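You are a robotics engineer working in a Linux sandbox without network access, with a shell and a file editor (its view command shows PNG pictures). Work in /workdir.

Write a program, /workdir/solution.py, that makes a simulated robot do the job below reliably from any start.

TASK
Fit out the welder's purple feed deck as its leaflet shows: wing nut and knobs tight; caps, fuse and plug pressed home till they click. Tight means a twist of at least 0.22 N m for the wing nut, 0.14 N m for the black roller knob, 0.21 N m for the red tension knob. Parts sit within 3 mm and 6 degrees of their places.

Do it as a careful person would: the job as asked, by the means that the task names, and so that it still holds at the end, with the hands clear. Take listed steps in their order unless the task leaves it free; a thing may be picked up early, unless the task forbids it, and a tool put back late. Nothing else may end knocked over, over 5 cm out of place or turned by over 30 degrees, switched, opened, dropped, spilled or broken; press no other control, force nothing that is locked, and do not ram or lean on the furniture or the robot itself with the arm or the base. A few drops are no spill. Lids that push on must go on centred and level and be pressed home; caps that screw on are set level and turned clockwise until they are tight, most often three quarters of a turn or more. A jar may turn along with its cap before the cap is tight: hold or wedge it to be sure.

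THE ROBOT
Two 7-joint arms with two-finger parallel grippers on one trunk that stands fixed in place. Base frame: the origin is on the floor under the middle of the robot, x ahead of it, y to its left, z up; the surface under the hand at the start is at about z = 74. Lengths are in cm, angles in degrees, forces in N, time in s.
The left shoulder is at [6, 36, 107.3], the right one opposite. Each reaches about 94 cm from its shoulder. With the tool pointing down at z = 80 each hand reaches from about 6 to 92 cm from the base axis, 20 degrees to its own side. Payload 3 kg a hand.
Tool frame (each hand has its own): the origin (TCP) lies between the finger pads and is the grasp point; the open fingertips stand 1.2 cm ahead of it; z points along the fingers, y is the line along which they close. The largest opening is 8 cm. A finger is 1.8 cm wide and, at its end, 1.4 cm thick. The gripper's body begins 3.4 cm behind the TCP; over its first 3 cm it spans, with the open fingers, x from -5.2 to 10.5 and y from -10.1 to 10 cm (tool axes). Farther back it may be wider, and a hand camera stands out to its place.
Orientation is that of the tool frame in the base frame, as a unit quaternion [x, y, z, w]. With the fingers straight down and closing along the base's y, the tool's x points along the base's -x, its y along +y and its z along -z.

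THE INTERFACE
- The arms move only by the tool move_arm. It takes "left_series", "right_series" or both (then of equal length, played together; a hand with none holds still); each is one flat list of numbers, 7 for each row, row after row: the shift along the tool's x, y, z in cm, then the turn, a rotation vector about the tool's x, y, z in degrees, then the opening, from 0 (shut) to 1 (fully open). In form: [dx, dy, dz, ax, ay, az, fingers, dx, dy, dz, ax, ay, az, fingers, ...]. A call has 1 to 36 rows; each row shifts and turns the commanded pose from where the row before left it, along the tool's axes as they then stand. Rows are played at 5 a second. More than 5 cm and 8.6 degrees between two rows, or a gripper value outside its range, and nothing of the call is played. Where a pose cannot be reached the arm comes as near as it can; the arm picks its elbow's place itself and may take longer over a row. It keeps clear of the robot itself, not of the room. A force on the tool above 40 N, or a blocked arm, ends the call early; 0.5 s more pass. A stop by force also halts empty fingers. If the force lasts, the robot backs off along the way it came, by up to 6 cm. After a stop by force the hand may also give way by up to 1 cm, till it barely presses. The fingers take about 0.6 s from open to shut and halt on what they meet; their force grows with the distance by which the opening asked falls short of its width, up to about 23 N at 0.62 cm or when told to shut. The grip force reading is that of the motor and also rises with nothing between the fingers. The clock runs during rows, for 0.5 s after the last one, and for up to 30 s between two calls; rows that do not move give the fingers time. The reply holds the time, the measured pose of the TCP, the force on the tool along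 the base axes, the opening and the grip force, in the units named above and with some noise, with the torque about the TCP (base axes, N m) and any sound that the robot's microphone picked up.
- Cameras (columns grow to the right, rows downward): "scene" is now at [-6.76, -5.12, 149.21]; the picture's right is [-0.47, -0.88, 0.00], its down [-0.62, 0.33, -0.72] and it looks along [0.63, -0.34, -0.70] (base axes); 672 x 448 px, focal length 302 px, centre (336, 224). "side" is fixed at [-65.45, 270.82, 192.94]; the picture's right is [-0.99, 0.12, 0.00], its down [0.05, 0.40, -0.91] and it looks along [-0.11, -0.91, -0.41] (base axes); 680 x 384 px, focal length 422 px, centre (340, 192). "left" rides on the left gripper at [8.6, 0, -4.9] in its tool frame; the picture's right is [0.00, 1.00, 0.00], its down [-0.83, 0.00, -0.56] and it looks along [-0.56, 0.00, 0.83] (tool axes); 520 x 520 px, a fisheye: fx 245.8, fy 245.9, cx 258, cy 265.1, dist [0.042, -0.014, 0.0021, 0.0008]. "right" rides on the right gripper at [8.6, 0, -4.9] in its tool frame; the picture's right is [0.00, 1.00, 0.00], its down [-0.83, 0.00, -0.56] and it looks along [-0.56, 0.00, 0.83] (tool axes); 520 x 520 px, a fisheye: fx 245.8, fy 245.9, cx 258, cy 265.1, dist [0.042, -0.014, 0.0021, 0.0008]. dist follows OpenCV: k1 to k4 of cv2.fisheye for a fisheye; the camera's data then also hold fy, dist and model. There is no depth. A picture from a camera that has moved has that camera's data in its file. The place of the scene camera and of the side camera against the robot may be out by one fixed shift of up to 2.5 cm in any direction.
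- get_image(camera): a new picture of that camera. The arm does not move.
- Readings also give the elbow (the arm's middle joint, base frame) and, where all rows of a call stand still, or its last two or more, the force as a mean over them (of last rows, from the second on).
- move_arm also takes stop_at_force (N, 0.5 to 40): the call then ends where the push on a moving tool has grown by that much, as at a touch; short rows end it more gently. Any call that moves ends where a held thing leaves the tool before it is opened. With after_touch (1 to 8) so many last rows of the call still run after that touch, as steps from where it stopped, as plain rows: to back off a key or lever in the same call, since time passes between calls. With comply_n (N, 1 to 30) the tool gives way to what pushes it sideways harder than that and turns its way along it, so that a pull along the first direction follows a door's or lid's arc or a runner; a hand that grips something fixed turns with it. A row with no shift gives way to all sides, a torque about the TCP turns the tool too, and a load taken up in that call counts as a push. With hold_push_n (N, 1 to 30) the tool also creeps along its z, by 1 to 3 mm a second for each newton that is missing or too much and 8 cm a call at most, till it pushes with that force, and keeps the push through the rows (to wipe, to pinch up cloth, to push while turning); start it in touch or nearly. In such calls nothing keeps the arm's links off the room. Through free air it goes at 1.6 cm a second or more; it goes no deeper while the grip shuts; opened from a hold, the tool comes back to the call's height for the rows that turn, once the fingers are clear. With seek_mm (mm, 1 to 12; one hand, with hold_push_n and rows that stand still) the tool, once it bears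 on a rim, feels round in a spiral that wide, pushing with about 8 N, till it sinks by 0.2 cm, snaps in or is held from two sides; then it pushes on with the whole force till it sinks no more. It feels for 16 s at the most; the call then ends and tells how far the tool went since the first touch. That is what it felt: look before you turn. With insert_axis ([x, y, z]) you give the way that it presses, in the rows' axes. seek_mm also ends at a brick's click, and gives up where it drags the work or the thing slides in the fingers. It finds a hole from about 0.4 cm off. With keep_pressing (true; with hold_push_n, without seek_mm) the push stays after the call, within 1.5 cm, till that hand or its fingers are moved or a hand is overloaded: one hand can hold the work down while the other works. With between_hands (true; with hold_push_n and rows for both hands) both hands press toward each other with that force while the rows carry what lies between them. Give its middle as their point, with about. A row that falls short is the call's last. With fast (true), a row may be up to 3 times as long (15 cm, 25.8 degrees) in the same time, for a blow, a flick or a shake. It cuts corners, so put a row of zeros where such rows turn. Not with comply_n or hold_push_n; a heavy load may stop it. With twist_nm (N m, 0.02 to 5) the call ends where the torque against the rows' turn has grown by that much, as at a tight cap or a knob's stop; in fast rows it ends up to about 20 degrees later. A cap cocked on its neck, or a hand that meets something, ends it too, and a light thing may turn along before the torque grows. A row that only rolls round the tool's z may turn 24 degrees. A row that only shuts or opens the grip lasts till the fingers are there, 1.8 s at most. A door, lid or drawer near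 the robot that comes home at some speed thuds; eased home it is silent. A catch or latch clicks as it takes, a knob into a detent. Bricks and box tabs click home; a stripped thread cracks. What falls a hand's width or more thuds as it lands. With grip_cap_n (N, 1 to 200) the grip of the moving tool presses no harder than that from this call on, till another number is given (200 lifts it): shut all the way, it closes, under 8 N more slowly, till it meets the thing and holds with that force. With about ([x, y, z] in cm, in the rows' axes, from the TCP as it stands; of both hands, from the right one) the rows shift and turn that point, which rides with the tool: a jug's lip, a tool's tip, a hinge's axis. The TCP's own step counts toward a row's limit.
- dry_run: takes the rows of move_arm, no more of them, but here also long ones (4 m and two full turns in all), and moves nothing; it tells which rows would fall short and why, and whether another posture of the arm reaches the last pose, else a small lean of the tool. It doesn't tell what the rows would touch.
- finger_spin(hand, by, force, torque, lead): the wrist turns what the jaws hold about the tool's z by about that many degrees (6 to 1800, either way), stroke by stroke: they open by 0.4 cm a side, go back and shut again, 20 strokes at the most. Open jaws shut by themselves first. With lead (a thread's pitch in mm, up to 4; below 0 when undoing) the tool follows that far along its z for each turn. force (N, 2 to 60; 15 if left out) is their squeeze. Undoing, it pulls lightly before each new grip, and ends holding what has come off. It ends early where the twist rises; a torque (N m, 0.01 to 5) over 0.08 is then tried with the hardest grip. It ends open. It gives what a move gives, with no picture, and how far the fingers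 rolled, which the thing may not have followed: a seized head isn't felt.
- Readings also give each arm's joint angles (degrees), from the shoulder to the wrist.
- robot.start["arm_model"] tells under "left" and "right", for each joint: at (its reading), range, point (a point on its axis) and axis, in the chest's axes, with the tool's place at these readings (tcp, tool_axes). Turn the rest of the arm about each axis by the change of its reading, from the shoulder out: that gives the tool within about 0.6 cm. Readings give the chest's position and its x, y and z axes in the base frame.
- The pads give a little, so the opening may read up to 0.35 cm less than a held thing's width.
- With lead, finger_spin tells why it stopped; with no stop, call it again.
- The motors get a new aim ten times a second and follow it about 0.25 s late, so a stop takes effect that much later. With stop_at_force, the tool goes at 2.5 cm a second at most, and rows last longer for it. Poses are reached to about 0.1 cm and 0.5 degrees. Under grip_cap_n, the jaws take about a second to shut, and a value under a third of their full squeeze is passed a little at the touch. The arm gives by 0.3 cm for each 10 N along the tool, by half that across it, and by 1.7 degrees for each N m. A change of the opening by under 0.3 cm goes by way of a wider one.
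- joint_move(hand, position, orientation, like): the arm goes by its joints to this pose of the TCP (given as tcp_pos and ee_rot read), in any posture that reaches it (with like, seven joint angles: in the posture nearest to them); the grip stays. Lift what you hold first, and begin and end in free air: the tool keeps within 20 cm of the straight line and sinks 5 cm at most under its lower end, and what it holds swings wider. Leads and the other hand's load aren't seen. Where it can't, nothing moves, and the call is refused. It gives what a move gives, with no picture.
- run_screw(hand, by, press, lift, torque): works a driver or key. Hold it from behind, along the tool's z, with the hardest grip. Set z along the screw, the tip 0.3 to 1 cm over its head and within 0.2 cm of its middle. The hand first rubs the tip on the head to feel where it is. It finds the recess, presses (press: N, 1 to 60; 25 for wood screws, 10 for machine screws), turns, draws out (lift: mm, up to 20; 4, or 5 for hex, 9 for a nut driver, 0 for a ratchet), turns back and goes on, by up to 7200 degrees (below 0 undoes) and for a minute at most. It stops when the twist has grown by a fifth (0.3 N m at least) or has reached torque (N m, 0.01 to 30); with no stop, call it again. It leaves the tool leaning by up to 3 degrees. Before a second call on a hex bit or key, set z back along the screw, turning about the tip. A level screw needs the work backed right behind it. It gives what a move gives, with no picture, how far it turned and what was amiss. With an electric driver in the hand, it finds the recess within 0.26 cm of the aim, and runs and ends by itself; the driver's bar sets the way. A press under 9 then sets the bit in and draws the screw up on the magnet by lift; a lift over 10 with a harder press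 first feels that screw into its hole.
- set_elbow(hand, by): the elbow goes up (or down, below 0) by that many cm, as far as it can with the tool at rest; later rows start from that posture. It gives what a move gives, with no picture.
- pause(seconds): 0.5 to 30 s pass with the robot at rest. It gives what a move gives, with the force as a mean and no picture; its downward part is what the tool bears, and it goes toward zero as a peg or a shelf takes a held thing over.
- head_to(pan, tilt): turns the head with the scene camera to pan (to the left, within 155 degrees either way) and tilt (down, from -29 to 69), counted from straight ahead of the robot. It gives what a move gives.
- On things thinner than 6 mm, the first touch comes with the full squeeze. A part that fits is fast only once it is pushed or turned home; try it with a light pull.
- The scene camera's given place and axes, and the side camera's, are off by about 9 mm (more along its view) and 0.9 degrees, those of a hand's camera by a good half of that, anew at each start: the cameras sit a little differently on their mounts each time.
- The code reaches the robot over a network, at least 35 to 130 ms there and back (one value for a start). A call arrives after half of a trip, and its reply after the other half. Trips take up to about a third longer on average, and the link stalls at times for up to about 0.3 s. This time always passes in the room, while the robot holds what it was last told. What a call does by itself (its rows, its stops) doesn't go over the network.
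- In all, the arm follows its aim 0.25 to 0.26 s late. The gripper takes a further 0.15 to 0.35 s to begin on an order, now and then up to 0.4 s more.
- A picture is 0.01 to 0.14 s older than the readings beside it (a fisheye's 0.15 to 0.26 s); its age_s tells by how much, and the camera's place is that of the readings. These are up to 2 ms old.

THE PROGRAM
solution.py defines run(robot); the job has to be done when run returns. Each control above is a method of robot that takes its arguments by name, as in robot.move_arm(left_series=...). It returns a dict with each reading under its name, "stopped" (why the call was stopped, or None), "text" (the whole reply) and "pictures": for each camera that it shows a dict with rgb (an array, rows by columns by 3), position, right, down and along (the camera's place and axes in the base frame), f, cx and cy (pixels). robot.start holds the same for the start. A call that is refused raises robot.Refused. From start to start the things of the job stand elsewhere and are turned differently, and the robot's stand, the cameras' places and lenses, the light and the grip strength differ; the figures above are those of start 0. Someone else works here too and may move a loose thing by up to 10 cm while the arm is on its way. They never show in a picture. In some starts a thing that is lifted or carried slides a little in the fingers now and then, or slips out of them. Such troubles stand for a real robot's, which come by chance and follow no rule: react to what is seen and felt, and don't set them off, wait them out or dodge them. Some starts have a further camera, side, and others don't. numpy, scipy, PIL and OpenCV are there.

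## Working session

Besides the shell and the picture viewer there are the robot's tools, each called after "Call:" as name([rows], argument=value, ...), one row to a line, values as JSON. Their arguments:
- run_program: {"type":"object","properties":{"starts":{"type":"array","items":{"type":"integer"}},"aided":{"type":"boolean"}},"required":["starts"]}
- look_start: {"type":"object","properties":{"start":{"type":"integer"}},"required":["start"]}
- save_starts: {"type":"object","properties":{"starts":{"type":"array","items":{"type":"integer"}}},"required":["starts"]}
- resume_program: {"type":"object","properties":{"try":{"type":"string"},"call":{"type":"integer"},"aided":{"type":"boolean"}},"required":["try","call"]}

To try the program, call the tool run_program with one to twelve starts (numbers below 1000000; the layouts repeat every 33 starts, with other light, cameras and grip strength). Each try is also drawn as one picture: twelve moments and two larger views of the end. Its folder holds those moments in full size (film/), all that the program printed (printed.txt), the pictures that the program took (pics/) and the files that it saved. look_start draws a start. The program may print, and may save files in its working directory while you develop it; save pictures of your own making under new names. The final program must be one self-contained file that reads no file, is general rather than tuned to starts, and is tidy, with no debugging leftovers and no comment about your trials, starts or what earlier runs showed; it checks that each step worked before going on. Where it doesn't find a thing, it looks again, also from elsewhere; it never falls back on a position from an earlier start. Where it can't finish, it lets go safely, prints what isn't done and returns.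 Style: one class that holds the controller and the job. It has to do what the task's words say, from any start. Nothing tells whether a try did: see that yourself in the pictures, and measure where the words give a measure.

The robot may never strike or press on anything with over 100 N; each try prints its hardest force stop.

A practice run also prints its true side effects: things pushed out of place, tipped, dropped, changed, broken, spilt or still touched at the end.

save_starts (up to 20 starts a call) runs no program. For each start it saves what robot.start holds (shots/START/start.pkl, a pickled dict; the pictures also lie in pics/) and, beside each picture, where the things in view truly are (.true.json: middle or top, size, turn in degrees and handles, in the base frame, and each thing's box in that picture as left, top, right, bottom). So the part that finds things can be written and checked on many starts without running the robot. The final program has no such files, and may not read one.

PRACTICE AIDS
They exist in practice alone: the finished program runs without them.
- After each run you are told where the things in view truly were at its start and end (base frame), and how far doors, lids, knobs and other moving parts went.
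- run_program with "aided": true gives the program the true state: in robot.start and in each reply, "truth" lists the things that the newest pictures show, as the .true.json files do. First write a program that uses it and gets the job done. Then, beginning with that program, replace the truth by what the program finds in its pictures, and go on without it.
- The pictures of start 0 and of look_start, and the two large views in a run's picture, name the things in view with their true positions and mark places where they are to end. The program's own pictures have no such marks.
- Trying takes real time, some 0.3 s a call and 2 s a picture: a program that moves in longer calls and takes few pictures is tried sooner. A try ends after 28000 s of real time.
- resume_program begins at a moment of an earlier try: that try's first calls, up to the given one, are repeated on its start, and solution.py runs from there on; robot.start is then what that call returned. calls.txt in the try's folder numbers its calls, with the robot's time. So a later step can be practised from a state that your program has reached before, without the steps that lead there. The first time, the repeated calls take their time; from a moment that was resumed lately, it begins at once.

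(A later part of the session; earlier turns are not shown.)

```bash
cd /workdir && ls && ls src runs && cat src/10_geometry.py src/20_robot.py
```

```text
ba.py
base0.py
deck.pkl
dev.py
exp_head.py
geo.py
kin0.py
mont.py
pics
runs
runs_006_start1.npy
shots
solution.py
src
start0
t1.py
t2.py
t3.py
t4.py
t5.py
tab.py
v
runs:
002_start1
004_start0
005_start1
006_start1
007_start1
008_start1

src:
10_geometry.py
20_robot.py
50_motion.py
import itertools

import cv2
import numpy as np
from scipy import ndimage
from scipy.optimize import linear_sum_assignment
from scipy.spatial.transform import Rotation

# Lengths are in cm, angles in degrees, forces in N. A pose is a 4 x 4 matrix.

UP = np.array([0.0, 0.0, 1.0])


def unit(v):
    v = np.asarray(v, float)
    return v / np.maximum(np.linalg.norm(v, axis=-1, keepdims=True), 1e-12)


def shift(x=0.0, y=0.0, z=0.0):
    pose = np.eye(4)
    pose[:3, 3] = x, y, z
    return pose


def turn(x=0.0, y=0.0, z=0.0):
    """Pose that turns by a rotation vector."""
    pose = np.eye(4)
    pose[:3, :3] = cv2.Rodrigues(np.radians([float(x), float(y), float(z)]))[0]
    return pose


def nudge(six):
    return shift(*six[:3]) @ turn(*six[3:])


def inverse(pose):
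    out = np.eye(4)
    out[:3, :3] = pose[:3, :3].T
    out[:3, 3] = -pose[:3, :3].T @ pose[:3, 3]
    return out


def carry(pose, points):
    return np.asarray(points, float) @ pose[:3, :3].T + pose[:3, 3]


def rotation_vector(pose):
    return Rotation.from_matrix(pose[:3, :3]).as_rotvec(degrees=True)


def blend(a, b, share):
    """Pose on the straight way from a to b."""
    pose = a @ turn(*(share * rotation_vector(inverse(a) @ b)))
    pose[:3, 3] += share * (b[:3, 3] - a[:3, 3])
    return pose


def gap(a, b):
    """Distance and angle between two poses."""
    return np.linalg.norm(a[:3, 3] - b[:3, 3]), np.linalg.norm(rotation_vector(inverse(a) @ b))


def yaw_of(pose):
    return np.degrees(np.arctan2(pose[1, 0], pose[0, 0]))


def tilt_of(pose):
    return np.degrees(np.arccos(np.clip(pose[2, 2], -1, 1)))


def wrap(angle, period=360.0):
    return (angle + period / 2) % period - period / 2


# ---- Fisheye camera. A view holds a picture, its lens and the camera's pose. ----

def lens_factor(lens, theta):
    k, square = lens["dist"], theta * theta
    return 1 + square * (k[0] + square * (k[1] + square * (k[2] + square * k[3])))


def project(lens, camera, points):
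    q = carry(inverse(camera), points)
    radius = np.maximum(np.hypot(q[..., 0], q[..., 1]), 1e-9)
    theta = np.arctan2(radius, q[..., 2])
    scale = theta * lens_factor(lens, np.minimum(theta, 1.6)) / radius
    return q[..., :2] * scale[..., None] * lens["focal"] + lens["centre"]


def rays(lens, camera, pixels):
    flat = (np.asarray(pixels, float) - lens["centre"]) / lens["focal"]
    radius = np.maximum(np.linalg.norm(flat, axis=-1), 1e-9)
    theta = radius
    for _ in range(6):
        theta = radius / lens_factor(lens, theta)
    local = np.concatenate([flat * (np.sin(theta) / radius)[..., None], np.cos(theta)[..., None]], -1)
    return local @ camera[:3, :3].T


def sample(image, pixels):
    """Interpolated values of an image at an array of pixel places."""
    flat = np.asarray(pixels, np.float32).reshape(-1, 2)
    padded = np.zeros((len(flat) // 256 + 1, 256, 2), np.float32)
    padded.reshape(-1, 2)[:len(flat)] = flat
    values = cv2.remap(image, padded, None, cv2.INTER_LINEAR)
    return values.reshape(-1, *image.shape[2:])[:len(flat)].reshape(*np.shape(pixels)[:-1], *image.shape[2:])


# ---- Shapes. A thing is a list of solids: convex outlines drawn up along their own z. ----

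def circle(radius, x=0.0, y=0.0):
    angles = np.arange(24) * np.pi / 12
    return np.c_[x + radius * np.cos(angles), y + radius * np.sin(angles)]


def rectangle(length, width, x=0.0, y=0.0):
    return np.array([[1, 1], [-1, 1], [-1, -1], [1, -1]]) * [length / 2, width / 2] + [x, y]


def is_round(outline):
    return len(outline) == 24


def side_planes(outline):
    along = unit(np.roll(outline, -1, 0) - outline)
    normals = np.c_[along[:, 1], -along[:, 0], np.zeros(len(outline))]
    return normals, (normals[:, :2] * outline).sum(1)


def line_samples(a, b, spacing):
    a, b = np.asarray(a, float), np.asarray(b, float)
    count = max(1, int(np.linalg.norm(b - a) / spacing))
    shares = (np.arange(count)[:, None] + 0.75) / (count + 0.5)
    return np.c_[a + shares * (b - a), np.tile(unit(b - a), (count, 1))]


def loop_samples(outline, z, spacing):
    if is_round(outline):
        centre = outline.mean(0)
        radius = np.linalg.norm(outline[0] - centre)
        angles = np.linspace(0, 2 * np.pi, max(12, int(2 * np.pi * radius / spacing)), endpoint=False)
        cos, sin = np.cos(angles), np.sin(angles)
        return np.c_[centre[0] + radius * cos, centre[1] + radius * sin, 0 * cos + z, -sin, cos, 0 * cos]
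    return np.vstack([line_samples([*a, z], [*b, z], spacing) for a, b in zip(outline, np.roll(outline, -1, 0))])


def solid(outline, low, high, holes=(), frame=np.eye(4), drawn="top foot sides", spacing=0.15):
    """A prism with through holes; drawn names the edges that a picture shows."""
    outline = np.asarray(outline, float)
    edges = [np.zeros((0, 6))]
    if "top" in drawn:
        edges += [loop_samples(loop, high, spacing) for loop in (outline, *holes)]
    if "foot" in drawn:
        edges.append(loop_samples(outline, low, spacing))
    if "sides" in drawn and not is_round(outline):
        edges += [line_samples([*corner, low], [*corner, high], spacing) for corner in outline]
    edges = np.vstack(edges)
    normals, offsets = side_planes(outline)
    corners = np.vstack([np.c_[outline, np.full(len(outline), z)] for z in (low, high)])
    return {"outline": outline, "low": low, "high": high, "frame": frame, "back": inverse(frame), "spacing": spacing,
            "planes": (np.vstack([normals, UP, -UP]), np.r_[offsets, high, -low]),
            "holes": [side_planes(hole) for hole in holes], "corners": carry(frame, corners),
            "flanks": "sides" in drawn and is_round(outline),
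            "edges": np.c_[carry(frame, edges[:, :3]), edges[:, 3:] @ frame[:3, :3].T]}


def crossing(planes, eye, directions, margin):
    """Where rays from the eye enter and leave a convex region, in lengths of their directions."""
    normals, offsets = planes
    rate = directions @ normals.T
    reach = (offsets + margin - normals @ eye) / np.where(np.abs(rate) < 1e-9, 1e-9, rate)
    return np.where(rate <= -1e-9, reach, -np.inf).max(1), np.where(rate > -1e-9, reach, np.inf).min(1)


def hidden(solids, pose, eye, points, margin=-0.015):
    """Which points the thing at this pose hides from the eye."""
    result = np.zeros(len(points), bool)
    back = inverse(pose)
    for piece in solids:
        local = piece["back"] @ back
        origin = carry(local, eye)
        directions = carry(local, points) - origin
        enter, leave = crossing(piece["planes"], origin, directions, margin)
        enter, leave = np.maximum(enter, 0), np.minimum(leave, 1)
        blocked = enter < leave
        for hole in piece["holes"]:
            hole_in, hole_out = crossing(hole, origin, directions, -margin)
            blocked &= ~((hole_in <= enter) & (hole_out >= leave))
        result |= blocked
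    return result


def visible_edges(solids, pose, eye):
    """Points and tangents, in the thing's own frame, of the edges that the eye sees."""
    local_eye = carry(inverse(pose), eye)
    edges = [piece["edges"] for piece in solids]
    for piece in solids:
        if piece["flanks"]:
            centre = piece["outline"].mean(0)
            radius = np.linalg.norm(piece["outline"][0] - centre)
            toward = carry(piece["back"], local_eye)[:2] - centre
            if np.linalg.norm(toward) > 1.05 * radius:
                spread = np.arccos(radius / np.linalg.norm(toward))
                for angle in np.arctan2(toward[1], toward[0]) + np.array([spread, -spread]):
                    foot = centre + radius * np.array([np.cos(angle), np.sin(angle)])
                    ends = carry(piece["frame"], [[*foot, piece["low"]], [*foot, piece["high"]]])
                    edges.append(line_samples(*ends, piece["spacing"]))
    edges = np.vstack(edges)
    return edges[~hidden(solids, np.eye(4), local_eye, edges[:, :3])]


def clearance(solids, pose, points):
    """Distance of each point from the thing; negative inside it, a little short near corners."""
    back = inverse(pose)
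    nearest = np.full(len(points), np.inf)
    for piece in solids:
        normals, offsets = piece["planes"]
        out = carry(piece["back"] @ back, points) @ normals.T - offsets
        side, ends = out[:, :-2].max(1), out[:, -2:].max(1)
        nearest = np.minimum(nearest, np.where((side > 0) & (ends > 0), np.hypot(side, ends), np.maximum(side, ends)))
    return nearest


# ---- The robot's body, as points that each keep a distance from other things. ----

HANDS = ("right", "left")
SIDE = {"left": 1.0, "right": -1.0}
FINGERS_DOWN = np.diag([-1.0, 1.0, -1.0, 1.0])
FULL_OPENING = 8.0
FINGERTIP = 1.2


def tool_pose(position, yaw=0.0, lean=0.0):
    """Tool looking along the yaw, fingers down; a lean swings the fingertips forward."""
    return shift(*position) @ turn(z=yaw) @ turn(y=-lean) @ FINGERS_DOWN


def split_turn(pose):
    """A tool's orientation as a tip about a level axis after a yaw."""
    down = -pose[:3, 2]
    axis = np.cross(UP, down)
    tip = unit(axis) * np.degrees(np.arctan2(np.linalg.norm(axis), down[2]))
    return tip, yaw_of(turn(*-tip) @ pose @ FINGERS_DOWN)


def grid(xs, ys, zs, keep):
    return np.array([[x, y, z, keep] for x in xs for y in ys for z in zs], float)


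def finger_points():
    """One finger; y counts outward from the face of its pad."""
    rings = []
    for z in np.r_[1.2, 0.8, 0.35, -0.1, -0.5, -1.05, -1.6, -2.2, -2.8]:
        slant = np.clip((-0.5 - z) / 1.7, 0, 1)
        ring = grid(np.linspace(-1, 1, 5) * (0.9 + 0.15 * slant),
                    np.linspace(0.9 * slant, 1.4 + 1.2 * slant, 4), [z], 0.05 + 0.1 * slant)
        rim = np.ones((5, 4), bool)
        rim[1:-1, 1:-1] = z == 1.2
        rings.append(ring[rim.ravel()])
    return np.vstack(rings)


FINGER = finger_points()
PALM = np.vstack([
    grid([-1.9, -0.65, 0.65, 1.9], np.linspace(-9.5, 9.5, 19), [-3.5], 0.35),
    grid([-1.9, 1.9], np.linspace(-9.8, 9.8, 13), [-4.6, -6.5, -9.0], 0.65),
    grid([-5.1, -4.0, -2.9], [-1.7, 0.0, 1.7], [-3.7, -5.4, -7.2], 0.35),
    grid([9.2], [-1.2, 0.0, 1.2], [-4.0], 0.4),
    grid([7.3], [-1.2, 0.0, 1.2], [-5.3], 0.4),
    grid([10.6], [-1.2, 0.0, 1.2], [-6.0], 0.5),
    grid([5.0, 8.8], [0.0], [-7.5], 1.4),
    grid([0.0], [0.0], [-12.5, -16.0, -20.0, -23.5], 5.4),
    grid([0.0], [-7.5, 7.5], [-12.0], 3.0)])

# Balls round the links: the joint that moves it last, the joint it lies at, its offset with the arm
# stretched upright (forward, toward the other arm, up), and its radius.
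ARM_BALLS = (
    (1, 1, (0, 0, 12), 7.5), (2, 2, (0, 0, -10), 7.5), (2, 2, (2, 0, -2), 7.5),
    (2, 3, (0, 6, 0), 7.2), (3, 3, (0, -6, 0), 7.2), (3, 3, (-8, 0, 9), 7.2), (4, 4, (0, 0, -22), 6.8),
    (4, 4, (0, 6, -14), 5.5), (4, 4, (0, 8, -7), 5.2), (4, 4, (0, 8, 0), 6.0), (5, 5, (0, 0, 0), 6.6))

GRIPPER_SOLIDS = [solid(rectangle(4.6, 21.0), -10.0, -3.2, drawn="")]
FINGER_SOLIDS = [solid(rectangle(1.9, 1.55, y=0.68), -0.55, 1.25, drawn=""),
                 solid([[-0.5, 0.4], [-0.5, 1.5], [-2.2, 2.75], [-3.4, 2.75], [-3.4, 0.7], [-2.1, 0.7]],
                       -1.1, 1.1, frame=turn(y=-90), drawn="")]


def hand_points(opening):
    finger = FINGER + [0, opening / 2, 0, 0]
    return np.vstack([finger, finger * [1, -1, 1, 1], PALM])


def read_chain(model, chest, side):
    """An arm's joints with all readings at zero, in the base frame."""
    chain = {"axes": unit(np.array(model["axis"]) @ chest[:3, :3].T), "points": carry(chest, model["point"]),
             "range": np.array(model["range"], float), "tool": chest @ shift(*model["tcp"])}
    chain["tool"][:3, :3] = Rotation.from_matrix(chest[:3, :3] @ np.array(model["tool_axes"]).T).as_matrix()
    _, chain["points"], chain["axes"], chain["tool"] = forward(chain, -np.array(model["at"]))
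    chain["links"] = np.array([ball[0] for ball in ARM_BALLS])
    chain["balls"] = np.array([[*(chain["points"][at] + np.multiply(offset, [1, -side, 1])), 1.0]
                               for _, at, offset, _ in ARM_BALLS])
    return chain


def forward(chain, joints):
    """The links' displacements, the joints' points and axes, and the tool's pose."""
    steps = np.tile(np.eye(4), (7, 1, 1))
    steps[:, :3, :3] = Rotation.from_rotvec(chain["axes"] * np.radians(joints)[:, None]).as_matrix()
    steps[:, :3, 3] = chain["points"] - np.einsum("nij,nj->ni", steps[:, :3, :3], chain["points"])
    for index in range(1, 7):
        steps[index] = steps[index - 1] @ steps[index]
    points = np.einsum("nij,nj->ni", steps[:, :3, :3], chain["points"]) + steps[:, :3, 3]
    return steps, points, np.einsum("nij,nj->ni", steps[:, :3, :3], chain["axes"]), steps[6] @ chain["tool"]


def arm_points(chain, joints):
    centres = np.einsum("nij,nj->ni", forward(chain, joints)[0][chain["links"]], chain["balls"])
    return np.c_[centres[:, :3], [ball[3] for ball in ARM_BALLS]]


def solve_joints(chain, joints, goal, swivel=None, rounds=8):
    """Joint angles for a tool pose, by the least change or with the elbow swung left by swivel; or None."""
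    joints = np.array(joints, float)
    for _ in range(rounds):
        _, points, axes, tool = forward(chain, joints)
        error = np.r_[(goal[:3, 3] - tool[:3, 3]) / 50, cv2.Rodrigues(goal[:3, :3] @ tool[:3, :3].T)[0].ravel()]
        jacobian = np.vstack([np.cross(axes, tool[:3, 3] - points).T / 50, axes.T])
        if swivel is not None:
            line, upper = points[4] - points[0], points[3] - points[0]
            share = upper @ line / (line @ line)
            left = unit(np.cross(UP, line))
            elbow_rate = np.cross(axes, points[3] - points) @ left * (np.arange(7) < 3)
            wrist_rate = np.cross(axes, points[4] - points) @ left * (np.arange(7) < 4)
            wanted = np.linalg.norm(upper - share * line) * np.sin(np.radians(swivel))
            error = np.r_[error, (wanted - upper @ left) / 400]
            jacobian = np.vstack([jacobian, (elbow_rate - share * wrist_rate) / 400])
        if np.abs(error).max() < 5e-4:
            low, high = chain["range"].T
            return joints if ((joints > low + 4) & (joints < high - 4)).all() and joints[3] > 30 else None
        step = np.degrees(jacobian.T @ np.linalg.solve(jacobian @ jacobian.T + 1e-5 * np.eye(len(error)), error))
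        joints += step * min(1.0, 25 / np.abs(step).max())
        joints[3] = max(joints[3], 28.0)
    return None


def way_poses(start, goal, laps=0, step=4.0, angle=7.5):
    """Poses from start (left out) to goal; laps adds whole turns to the change of yaw."""
    (tip_a, yaw_a), (tip_b, yaw_b) = split_turn(start), split_turn(goal)
    swing = wrap(yaw_b - yaw_a) + 360 * laps
    count = int(max(gap(start, goal)[0] / step, (abs(swing) + np.linalg.norm(tip_b - tip_a)) / angle)) + 1
    return [shift(*(start[:3, 3] + share * (goal[:3, 3] - start[:3, 3]))) @ turn(*(tip_a + share * (tip_b - tip_a)))
            @ turn(z=yaw_a + share * swing) @ FINGERS_DOWN for share in np.arange(1, count + 1) / count]
```

```bash
cd /workdir && cat src/50_motion.py && cat dev.py && cat t3.py && cat geo.py
```

```text
    # ---- Readings and calls ----

    def pose(self, hand):
        pose = shift(*self.state[hand + "_tcp_pos"])
        pose[:3, :3] = Rotation.from_quat(self.state[hand + "_ee_rot"]).as_matrix()
        return pose

    def joints(self, hand):
        return np.array(self.state[hand + "_joint angles"], float)

    def width(self, hand):
        return self.state[hand + "_width"]

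    def force(self, hand):
        return np.array(self.state.get(hand + "_mean force", self.state[hand + "_contact_force"]), float)

    def call(self, hand, control, /, **arguments):
        """Uses a control that leaves the hand's aim where the hand ends. Returns why it stopped."""
        self.state = getattr(self.robot, control)(**arguments)
        self.aim[hand] = self.pose(hand)
        return self.state["stopped"]

    def play(self, hand, poses, rest=0, **options):
        """Leads the hand's aim through the poses, a row for each. Returns why it stopped."""
        poses = list(poses)
        poses += [poses[-1] if poses else self.aim[hand]] * rest
        for first in range(0, len(poses), 36):
            aim, series = self.aim[hand], []
            for pose in poses[first:first + 36]:
                row = inverse(aim) @ pose
                series += [*row[:3, 3], *rotation_vector(row), self.opening[hand] / FULL_OPENING]
                aim = pose
            stopped = self.call(hand, "move_arm", **{hand + "_series": [round(float(v), 5) for v in series]}, **options)
            if stopped:
                return stopped
            if "hold_push_n" not in options and gap(aim, self.aim[hand])[0] < 1.5:
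                self.aim[hand] = aim
        return None

    def slide(self, hand, goal, step=2.0, rest=0, **options):
        return self.play(hand, way_poses(self.aim[hand], goal, step=step), rest, **options)

    def set_fingers(self, hand, opening, **options):
        self.opening[hand] = float(np.clip(opening, 0, FULL_OPENING))
        return self.play(hand, [], rest=3, **options)

    def settle(self, hand, goal, within=0.04):
        """Works off the play in the joints till the measured pose is the goal."""
        for _ in range(8):
            error = goal @ inverse(self.pose(hand))
            offset, twist = goal[:3, 3] - self.pose(hand)[:3, 3], rotation_vector(error)
            if np.linalg.norm(offset * [1, 1, 0.4]) < within and np.linalg.norm(twist) < 0.6:
                break
            aim = shift(*(self.aim[hand][:3, 3] + 0.7 * offset)) @ turn(*0.6 * twist) \
                @ shift(*-self.aim[hand][:3, 3]) @ self.aim[hand]
            if self.slide(hand, aim):
                break

    # ---- Keeping clear of things ----

    def add_thing(self, name, solids, pose):
        corners = carry(pose, np.vstack([piece["corners"] for piece in solids]))
        self.things[name] = {"solids": solids, "pose": pose, "low": corners.min(0), "high": corners.max(0)}

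    def slack(self, points, ignore=()):
        """Least room that the points (x, y, z, radius) have, up to 3 cm."""
        least = 3.0
        centres, radii = points[:, :3], points[:, 3]
        low, high = centres - radii[:, None] - least, centres + radii[:, None] + least
        lowest, highest = low.min(0), high.max(0)
        for name, thing in self.things.items():
            if name in ignore or (thing["low"] > highest).any() or (thing["high"] < lowest).any():
                continue
            near = ((low < thing["high"]) & (high > thing["low"])).all(1)
            if near.any():
                least = min(least, (clearance(thing["solids"], thing["pose"], centres[near]) - radii[near]).min())
        return least

    def hand_slack(self, pose, opening, ignore=(), load=None):
        points = hand_points(opening)
        if load is not None:
            points = np.vstack([points, load])
        return self.slack(np.c_[carry(pose, points[:, :3]), points[:, 3]], ignore)

    def arm_slack(self, hand, joints, pose):
        """Room between this arm and the things, and between it and the other arm."""
        def with_hand(arm, tool):
            balls = grid([0.0], [-7.0, 0.0, 7.0], [-6.0, -18.0], 7.0)
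            balls = np.vstack([balls, [[9.0, 0.0, -6.0, 4.0], [0.0, 0.0, 0.0, 8.0]]])
            return np.vstack([arm, np.c_[carry(tool, balls[:, :3]), balls[:, 3]]])

        other = HANDS[1 - HANDS.index(hand)]
        arm = arm_points(self.chain[hand], joints)
        if self.resting[other] is None or self.resting[other][0] is not self.state:
            self.resting[other] = self.state, with_hand(arm_points(self.chain[other], self.joints(other)), self.pose(other))
        mine, theirs = with_hand(arm, pose), self.resting[other][1]
        apart = np.linalg.norm(mine[:, None, :3] - theirs[:, :3], axis=2) - mine[:, 3:] - theirs[:, 3]
        return min(self.slack(arm), apart.min() - 2.0)

    def follow(self, hand, joints, poses):
        """The posture in which the arm ends when led through the poses; None if it would fail or touch."""
        for pose in poses:
            before, joints = joints, solve_joints(self.chain[hand], joints, pose)
            if joints is None or np.abs(joints - before).max() > 25 or self.arm_slack(hand, joints, pose) < 0:
                return None
        return joints

    def postures(self, hand, pose):
        """Yields postures that reach the pose and keep clear, the plainest first."""
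        chain, side = self.chain[hand], SIDE[hand]
        reach = pose[:3, 3] - 20 * pose[:3, 2] - chain["points"][0]
        if np.linalg.norm(reach) > 81:
            return
        bearing = np.degrees(np.arctan2(reach[1], reach[0]))
        roll = wrap(side * (split_turn(pose)[1] - bearing) + 45) - 45
        far = np.hypot(*reach[:2])
        joints = np.array([-side * bearing, far - 40, 0, 215 - 1.7 * far, 0, 55, roll])
        for swivel in (0, 20, 40, 60, -20, -40):
            found = solve_joints(chain, joints, pose, -side * swivel, rounds=30)
            if found is not None:
                if self.arm_slack(hand, found, pose) >= 0:
                    yield found

    def repose(self, hand, joints):
        """Changes the posture while the tool stays about where it is. Returns whether it could."""
        pose, start = self.aim[hand], self.joints(hand)
        for share in np.linspace(0.1, 0.9, 7):
            between = start + share * (joints - start)
            tool = forward(self.chain[hand], between)[3]
            if self.arm_slack(hand, between, tool) < -0.5 or \
                    self.hand_slack(tool, self.width(hand), load=self.load(hand)) < 0.8:
                return False
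        try:
            self.call(hand, "joint_move", hand=hand, position=pose[:3, 3].tolist(),
                      orientation=Rotation.from_matrix(pose[:3, :3]).as_quat().tolist(), like=joints.tolist())
        except self.robot.Refused:
            return False
        return True
"""offline helpers"""
import json,glob
exec(open('/workdir/src/10_geometry.py').read())
np.set_printoptions(precision=3,suppress=True,linewidth=200)
def loadv(path,x=np.zeros(6)):
    c=json.load(open(path.replace('.png','.json')))
    cam=np.eye(4); A=np.array([c['right'],c['down'],c['along']]).T; u,_,vt=np.linalg.svd(A); cam[:3,:3]=u@vt; cam[:3,3]=c['position']
    rgb=cv2.imread(path)[:,:,::-1].copy()
    return dict(rgb=rgb,nominal=cam,camera=cam@nudge(x),lens=dict(dist=c['dist'],focal=np.array([c['f'],c['fy']]),centre=np.array([c['cx'],c['cy']])),
                soft=cv2.GaussianBlur(rgb.astype(np.float32),(0,0),.6),path=path)
def overlay(v,items,centre,half,S,col=(0,255,255),rot=True):
    c=project(v['lens'],v['camera'],np.array(centre,float)); n=int(2*half*S)
    M=np.array([[S,0,n/2-S*c[0]],[0,S,n/2-S*c[1]]]); 
    if rot: M=np.array([[-S,0,n/2+S*c[0]],[0,-S,n/2+S*c[1]]])
    im=cv2.warpAffine(v['rgb'],M,(n,n),flags=cv2.INTER_CUBIC)
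    for sol,pose in items:
        e=visible_edges(sol,pose,v['camera'][:3,3]); uv=project(v['lens'],v['camera'],carry(pose,e[:,:3]))@M[:,:2].T+M[:,2]
        for p in uv: cv2.circle(im,(int(p[0]*16),int(p[1]*16)),12,col,-1,cv2.LINE_AA,4)
    return im
def save(p,im): cv2.imwrite(p,im[:,:,::-1] if im.ndim==3 else im)
def tile(ims,cols):
    ims=list(ims)
    while len(ims)%cols: ims.append(ims[0]*0)
    return np.vstack([np.hstack(ims[i:i+cols]) for i in range(0,len(ims),cols)])
def measure(v,P,Tn,reach):
    uv=project(v['lens'],v['camera'],P); t=unit(project(v['lens'],v['camera'],P+.01*Tn)-uv); n=np.c_[t[:,1],-t[:,0]]
    s=np.arange(-reach-1,reach+1.01,.25)
    pr=sum(sample(v['soft'],uv[:,None]+s[None,:,None]*n[:,None]+k*t[:,None]) for k in(-1,0,1))/3
    g=np.linalg.norm(pr[:,4:]-pr[:,:-4],axis=2); s=s[2:-2]
    pk=(g[:,1:-1]>=g[:,:-2])&(g[:,1:-1]>g[:,2:]); sc=np.where(pk,np.sqrt(g[:,1:-1])*np.exp(-.5*(s[1:-1]/(.6*reach))**2),0)
    i=sc.argmax(1)+1; a=np.arange(len(i)); g0,g1,g2=g[a,i-1],g[a,i],g[a,i+1]
    d=s[i]+.25*np.clip(.5*(g0-g2)/np.minimum(g0-2*g1+g2,-1e-6),-1,1)
    ok=(sc.max(1)>0)&(g1>5)&(np.linalg.norm(uv-v['lens']['centre'],axis=1)<265)&(uv>3).all(1)&(uv<516).all(1)&((uv[:,1]<335)|((abs(uv[:,0]-258)<65)&(uv[:,1]<440)))
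    return uv+d[:,None]*n,n,np.where(ok,np.minimum(g1/20,1),0)
def shapefit(views,build,par,free,x,camfree=False,reaches=(4,3,2,2,1.5,1.5)):
    """build(par)->(solids,pose). Edge points follow a parameter by finite difference."""
    par=dict(par); x=x.copy()
    for reach in reaches:
        sol,pose=build(par); J=[];r=[];W=[]
        alts=[]
        for k in free:
            q=dict(par); q[k]+=1e-5; alts.append(build(q))
        for v in views:
            v['camera']=v['nominal']@nudge(x); eye=v['camera'][:3,3]
            e=visible_edges(sol,pose,eye); P=carry(pose,e[:,:3]); tgt,n,w=measure(v,P,e[:,3:]@pose[:3,:3].T,reach)
            uv=project(v['lens'],v['camera'],P); cols=[]
            from scipy.spatial import cKDTree
            for s2,p2 in alts:
                P2=carry(p2,visible_edges(s2,p2,eye)[:,:3]); d,i=cKDTree(P2).query(P); P2=np.where((d<1e-3)[:,None],P2[i],P)
                cols.append(((project(v['lens'],v['camera'],P2)-uv)*n).sum(1)/1e-5)
            if camfree:
                for k in range(6):
                    y=x.copy(); y[k]+=1e-3; cols.append(((project(v['lens'],v['nominal']@nudge(y),P)-uv)*n).sum(1)/1e-3)
            J.append(np.array(cols).T); r.append(((tgt-uv)*n).sum(1)); W.append(w)
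        J=np.vstack(J);r=np.concatenate(r);W=np.concatenate(W); d=np.zeros(J.shape[1])
        for _ in range(6):
            w=W/(1+((r-J@d)/(.25*reach))**2); H=J.T@(J*w[:,None])+np.eye(len(d))*5; d=np.linalg.solve(H,J.T@(w*r))
        for k,dd in zip(free,d): par[k]+=dd
        if camfree: x+=d[-6:]
    res=(r-J@d)[W>0]; print('n',len(res),'res',np.percentile(abs(res),[50,75,90]),'x',x)
    print({k:round(float(par[k]),3) for k in free})
    for v in views: v['camera']=v['nominal']@nudge(x)
    return par,x
from dev import *
x=np.load('runs_006_start1.npy')
fs=sorted(glob.glob('runs/006_start1/pics/*_right.png'))[1:24]
V=[loadv(f,x) for f in fs]
def build(p):
    g=type('o',(),p); s=dict(spacing=.3)
    sol=[solid(rectangle(g.L,g.W),0,g.zt,drawn='top',spacing=.5),
      solid(rectangle(g.pl,g.pw,g.px,g.py),g.zt,g.zp,holes=[rectangle(g.sl,g.sw,g.sx,g.sy1),rectangle(g.sl,g.sw,g.sx,g.sy2)],**s),
      solid(rectangle(g.bl,g.bw,g.bx,g.by),g.zt,g.zb,holes=[rectangle(g.fl,g.fw,g.fx,g.fy),circle(g.hr,g.hx,g.hy1),circle(g.hr,g.hx,g.hy2)],**s),
      solid(circle(g.br,g.spx,g.spy),g.zt,g.z1),solid(circle(g.sr,g.spx,g.spy),g.z1,g.z2,drawn='top sides',**s),solid(circle(g.tr,g.spx,g.spy),g.z2,g.z3,drawn='top sides'),
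      solid(circle(g.pr,g.vx,g.vy),g.zp,g.vz,drawn='top sides'),solid(circle(g.ur,g.ux,g.uy),g.zp,g.uz,drawn='top sides'),
      solid(circle(g.dr,g.dx,g.dy),g.zp,g.dz1,drawn='top sides'),solid(rectangle(g.dq,g.dq,g.dx,g.dy),g.dz1,g.dz2,drawn='top sides'),solid(circle(g.dt,g.dx,g.dy),g.dz2,g.dz3,drawn='top sides')]
    sol+=[solid(circle(g.scr,a*g.scx,b*g.scy),g.zt,g.scz,drawn='top') for a in(-1,1) for b in(-1,0,1)]
    return sol,shift(g.X,g.Y,74)@turn(z=g.yaw)
par=dict(X=64.7,Y=-16,yaw=0,L=16.4,W=28.4,zt=4,pl=8.2,pw=13.2,px=.5,py=-7.35,zp=5,sl=1.4,sw=2.1,sx=.25,sy1=-3.5,sy2=-11.4,bl=3,bw=11.2,bx=-6.4,by=-7.45,zb=5.4,fl=1.3,fw=1.7,fx=-6.4,fy=-3.75,hr=.25,hx=-6.4,hy1=-9.4,hy2=-11.3,
 br=1.4,spx=.3,spy=8.5,z1=5.6,sr=.7,z2=12,tr=.4,z3=13.2,pr=.5,vx=2.8,vy=-2.5,vz=6.9,ur=.35,ux=2.8,uy=-12.5,uz=6.9,dr=.9,dx=-1.25,dy=-7.5,dz1=5.6,dq=1,dz2=6.8,dt=.3,dz3=7.8,scr=.27,scx=7.4,scy=13.4,scz=4.05)
import geo,t1
f=lambda k,x,y:(519-(x-520*(k%3)),449-(y-390*(k//3)))
C=[t1.L(n) for n in (42,44,46,49,51,54)]
print(geo.tri([C[k] for k in (0,1,2,3,4)],[f(0,274,177),f(1,818,185),f(2,1335,146),f(3,289,535),f(4,978,501)]))
p=geo.tri([C[k] for k in (0,1,2,3,4)],[f(0,274,177),f(1,818,185),f(2,1335,146),f(3,289,535),f(4,978,501)])[0]; par['spx']=p[0]-64.7; par['spy']=p[1]+16
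par,x=shapefit(V,build,par,list(par),x,True)
import pickle; pickle.dump((par,x),open('deck.pkl','wb'))
sol,pose=build(par)
save('v/a.png',tile([overlay(V[i],[(sol,pose)],[64,-22,79],150,3) for i in (8,10)]+[overlay(V[i],[(sol,pose)],[65,-7,82],90,5) for i in (15,17)],2))
import numpy as np, json, cv2
from scipy.spatial.transform import Rotation as Rot
def load(path):
    c=json.load(open(path.replace('.png','.json')))
    c={k:(np.array(v) if isinstance(v,list) else v) for k,v in c.items()}
    c['rgb']=cv2.imread(path)[:,:,::-1].copy()
    return c
def axes(c): return np.array([c['right'],c['down'],c['along']],float)
def proj(c,P):
    P=np.asarray(P,float); q=(P-c['position'])@axes(c).T
    if 'dist' in c:
        r=np.hypot(q[...,0],q[...,1]); th=np.arctan2(r,q[...,2]); k=c['dist']; t2=th*th
        d=th*(1+t2*(k[0]+t2*(k[1]+t2*(k[2]+t2*k[3]))))/np.maximum(r,1e-9)
        return np.stack([c['cx']+c['f']*q[...,0]*d,c['cy']+c['fy']*q[...,1]*d],-1)
    return np.stack([c['cx']+c['f']*q[...,0]/q[...,2],c['cy']+c['f']*q[...,1]/q[...,2]],-1)
def ray(c,uv):
    uv=np.asarray(uv,float); x=(uv[...,0]-c['cx'])/c['f']; y=(uv[...,1]-c['cy'])/c.get('fy',c['f'])
    if 'dist' in c:
        d=np.hypot(x,y); th=d.copy(); k=c['dist']
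        for _ in range(12):
            t2=th*th; th=d/(1+t2*(k[0]+t2*(k[1]+t2*(k[2]+t2*k[3]))))
        s=np.sin(th)/np.maximum(d,1e-9); q=np.stack([x*s,y*s,np.cos(th)],-1)
    else:
        q=np.stack([x,y,np.ones_like(x)],-1); q/=np.linalg.norm(q,axis=-1,keepdims=True)
    return q@axes(c)
def onz(c,uv,z):
    r=ray(c,uv); return c['position']+r*((z-c['position'][2])/r[...,2])[...,None]
def plane(c,o,u,v,w,h,s):
    """picture of the plane through o; u to the right, v down; w,h in cm; s px per cm"""
    a,b=np.meshgrid((np.arange(int(w*s))+.5)/s-w/2,(np.arange(int(h*s))+.5)/s-h/2)
    P=np.asarray(o,float)+a[...,None]*np.asarray(u,float)+b[...,None]*np.asarray(v,float)
    m=proj(c,P).astype(np.float32)
    return cv2.remap(c['rgb'],m[...,0],m[...,1],cv2.INTER_CUBIC)
def top(c,x,y,z,w,h,s): return plane(c,(x,y,z),(0,-1,0),(-1,0,0),w,h,s)
def save(p,im): cv2.imwrite(p,im[:,:,::-1] if im.ndim==3 else im)
def tri(cs,uvs):
    A=np.zeros((3,3));b=np.zeros(3)
    for c,uv in zip(cs,uvs):
        r=ray(c,np.array(uv,float)); M=np.eye(3)-np.outer(r,r); A+=M; b+=M@c['position']
    p=np.linalg.solve(A,b)
    return p,[np.round(proj(c,p)-uv,1) for c,uv in zip(cs,uvs)]
```

View /workdir/start0/pics/000_scene.png

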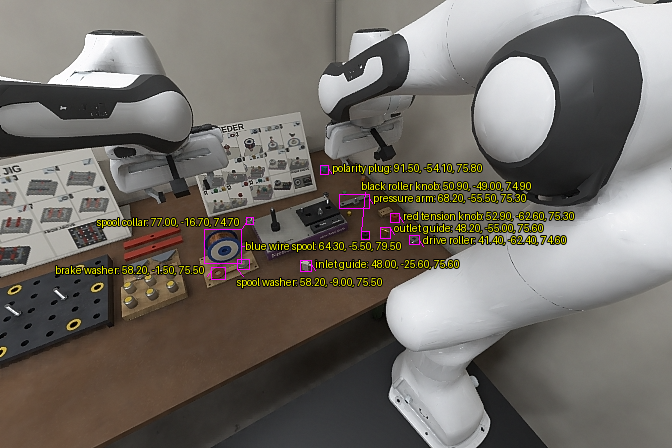

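```bash
cd /workdir && cat solution.py | tail -80; cat tab.py; ls shots/1 shots/1/pics; cat shots/1/pics/000_right.true.json | head -c 2500; ls v
```

```text
        if load is not None:
            points = np.vstack([points, load])
        return self.slack(np.c_[carry(pose, points[:, :3]), points[:, 3]], ignore)

    def arm_slack(self, hand, joints, pose):
        """Room between this arm and the things, and between it and the other arm."""
        def with_hand(arm, tool):
            balls = grid([0.0], [-7.0, 0.0, 7.0], [-6.0, -18.0], 7.0)
            balls = np.vstack([balls, [[9.0, 0.0, -6.0, 4.0], [0.0, 0.0, 0.0, 8.0]]])
            return np.vstack([arm, np.c_[carry(tool, balls[:, :3]), balls[:, 3]]])

        other = HANDS[1 - HANDS.index(hand)]
        arm = arm_points(self.chain[hand], joints)
        if self.resting[other] is None or self.resting[other][0] is not self.state:
            self.resting[other] = self.state, with_hand(arm_points(self.chain[other], self.joints(other)), self.pose(other))
        mine, theirs = with_hand(arm, pose), self.resting[other][1]
        apart = np.linalg.norm(mine[:, None, :3] - theirs[:, :3], axis=2) - mine[:, 3:] - theirs[:, 3]
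        return min(self.slack(arm), apart.min() - 2.0)

    def follow(self, hand, joints, poses):
        """The posture in which the arm ends when led through the poses; None if it would fail or touch."""
        for pose in poses:
            before, joints = joints, solve_joints(self.chain[hand], joints, pose)
            if joints is None or np.abs(joints - before).max() > 25 or self.arm_slack(hand, joints, pose) < 0:
                return None
        return joints

    def postures(self, hand, pose):
        """Yields postures that reach the pose and keep clear, the plainest first."""
        chain, side = self.chain[hand], SIDE[hand]
        reach = pose[:3, 3] - 20 * pose[:3, 2] - chain["points"][0]
        if np.linalg.norm(reach) > 81:
            return
        bearing = np.degrees(np.arctan2(reach[1], reach[0]))
        roll = wrap(side * (split_turn(pose)[1] - bearing) + 45) - 45
        far = np.hypot(*reach[:2])
        joints = np.array([-side * bearing, far - 40, 0, 215 - 1.7 * far, 0, 55, roll])
        for swivel in (0, 20, 40, 60, -20, -40):
            found = solve_joints(chain, joints, pose, -side * swivel, rounds=30)
            if found is not None:
                if self.arm_slack(hand, found, pose) >= 0:
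                    yield found

    def repose(self, hand, joints):
        """Changes the posture while the tool stays about where it is. Returns whether it could."""
        pose, start = self.aim[hand], self.joints(hand)
        for share in np.linspace(0.1, 0.9, 7):
            between = start + share * (joints - start)
            tool = forward(self.chain[hand], between)[3]
            if self.arm_slack(hand, between, tool) < -0.5 or \
                    self.hand_slack(tool, self.width(hand), load=self.load(hand)) < 0.8:
                return False
        try:
            self.call(hand, "joint_move", hand=hand, position=pose[:3, 3].tolist(),
                      orientation=Rotation.from_matrix(pose[:3, :3]).as_quat().tolist(), like=joints.tolist())
        except self.robot.Refused:
            return False
        return True
def run(robot):
    np.set_printoptions(precision=2,suppress=True,linewidth=200)
    j=J(robot); h='right'
    j.slide('left',tool_pose([35,42,108]),4)
    def show(tag,goal):
        print(tag,j.state['time'],j.state['stopped'],j.pose(h)[:3,3]-goal[:3,3],rotation_vector(j.pose(h)@inverse(goal)),j.joints(h),forward(j.chain[h],j.joints(h))[3][:3,3]-j.pose(h)[:3,3])
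    g=tool_pose([55,-25,98]); j.slide(h,g,4); show('slide',g)
    for q in list(j.postures(h,g)):
        print('want',q, j.repose(h,q)); show('repose',g)
    print(j.state['text'])
    for g in (tool_pose([65,-20,95],120),tool_pose([45,-10,95],-60,20),tool_pose([66,-24,92],0)):
        q=next(j.postures(h,g)); print('want',q)
        j.call(h,'joint_move',hand=h,position=g[:3,3].tolist(),orientation=Rotation.from_matrix(g[:3,:3]).as_quat().tolist(),like=q.tolist()); show('jm',g)
    j.aim[h]=g
    rng=np.random.default_rng(0)
    for k in range(8):
        g=tool_pose([66,-24,92]+rng.uniform(-3,3,3)*[1,1,.3],rng.uniform(-30,30)); j.slide(h,g); show('go',g)
        t=j.state['time']; j.settle(h,g); show('  settled',g)
        for i in range(4):
            g=shift(z=-.4)@g; j.slide(h,shift(z=-.4)@j.aim[h],.2); print('      down',j.pose(h)[:3,3]-g[:3,3])
    for w in (0,1,2,3,3.2,3.1,5,8): j.set_fingers(h,w); print(w,j.width(h),j.state[h+'_finger_force'],j.state['time'])
    for i in range(5): j.play(h,[],rest=4); print(j.force(h),j.state[h+'_ft_torque'])
import json,pickle,glob,numpy as np
D={}
for s in range(33):
    try: t=json.load(open(f'shots/{s}/pics/000_scene.true.json'))
    except: continue
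    st=pickle.load(open(f'shots/{s}/start.pkl','rb'))
    print(s,st['left_tcp_pos'],st['right_tcp_pos'],st['head pan, tilt'],list(st['pictures']),st['pictures']['right']['f'],st['pictures']['scene']['f'])
    for th in t['things']:
        D.setdefault(th['name'],[]).append((s,th))
for n,l in D.items():
    print(n,len(l), set(tuple(t['size']) for s,t in l), set(t['tilt'] for s,t in l), set(tuple(t['foot_top_z']) for s,t in l))
    print('   ',' '.join(f"({t['centre'][0]:.0f},{t['centre'][1]:.0f},{t['yaw']:.0f})" for s,t in l))
shots/1:
pics
start.pkl

shots/1/pics:
000_left.json
000_left.png
000_left.true.json
000_right.json
000_right.png
000_right.true.json
000_scene.json
000_scene.png
000_scene.true.json
000_side.json
000_side.png
000_side.true.json
{"time_s": 0.0, "things": [{"name": "brake washer", "centre": [58.2, 13.5, 75.5], "size": [4.0, 4.0, 0.4], "yaw": -90.0, "tilt": 0, "foot_top_z": [75.3, 75.7], "box": [472, 281, 485, 296]}, {"name": "blue wire spool", "centre": [64.3, 9.5, 79.5], "size": [9.8, 9.8, 4.4], "yaw": -90.0, "tilt": 90, "foot_top_z": [74.6, 84.4], "box": [438, 296, 490, 353]}, {"name": "spool washer", "centre": [58.2, 6.0, 75.5], "size": [3.6, 3.6, 0.4], "yaw": -90.0, "tilt": 0, "foot_top_z": [75.3, 75.7], "box": [450, 283, 464, 298]}, {"name": "spool collar", "centre": [50.6, -5.9, 74.7], "size": [2.4, 2.4, 1.4], "yaw": -174.0, "tilt": 0, "foot_top_z": [74.0, 75.4], "box": [419, 249, 433, 264]}, {"name": "drive roller", "centre": [47.5, -43.2, 74.6], "size": [3.0, 3.0, 1.2], "yaw": -128.0, "tilt": 0, "foot_top_z": [74.0, 75.2], "box": [192, 226, 214, 248]}, {"name": "inlet guide", "centre": [79.1, -35.4, 75.6], "size": [3.4, 1.3, 3.3], "yaw": -81.0, "tilt": 0, "foot_top_z": [74.0, 77.3], "box": [250, 359, 265, 374]}, {"name": "outlet guide", "centre":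 [61.8, -40.6, 75.6], "size": [3.4, 1.3, 3.3], "yaw": -32.0, "tilt": 0, "foot_top_z": [74.0, 77.3], "box": [221, 301, 235, 323]}, {"name": "pressure arm", "centre": [71.4, -39.7, 75.3], "size": [12.2, 3.1, 2.7], "yaw": -90.0, "tilt": 0, "foot_top_z": [74.0, 76.7], "box": [207, 334, 267, 349]}, {"name": "idler bearing", "centre": [64.3, -46.7, 74.4], "size": [2.4, 2.4, 0.8], "yaw": -35.0, "tilt": 0, "foot_top_z": [74.0, 74.8], "box": [190, 310, 204, 322]}, {"name": "wing nut", "centre": [42.8, 5.9, 75.2], "size": [4.6, 2.2, 2.4], "yaw": 95.0, "tilt": 0, "foot_top_z": [74.0, 76.4], "box": [477, 213, 496, 228]}, {"name": "black roller knob", "centre": [91.5, -38.5, 74.9], "size": [2.6, 2.6, 1.8], "yaw": -127.0, "tilt": 0, "foot_top_z": [74.0, 75.8], "box": [241, 384, 251, 393]}, {"name": "yellow bearing cap", "centre": [78.0, -28.3, 74.6], "size": [1.4, 1.4, 1.3], "yaw": 47.0, "tilt": 0, "foot_top_z": [74.0, 75.3]}, {"name": "green pivot cap", "centre": [47.2, -24.1, 74.6], "size": [1.7, 1.7, 1.3], "yaw": -40.0, "tilt": 0, "foot_top_z": [74.0, 75.3], "box": [327, 229, 340, 242]}, {"name": "red tension knob", "centre": [54.3, -44.0, 75.3], "size": [2.8, 2.8, 2.6], "yaw": 14.0, "tilt": 0, "foot_top_z": [74.0, 76.6], "box": [193, 268, 212, 289]}, {"name": "orange fuse", "centre": [65.6, -51.3, 75.3], "size": [1.6, 1.2, 2.7], "yaw": 4.0, "tilt": 0, "foot_top_z": [74.0, 76.7], "box": [169, 316, 181, 332]}, {"name": "polarity plug", "centre"a.png
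b.png
c.png
l0.png
l1.png
l2.png
```

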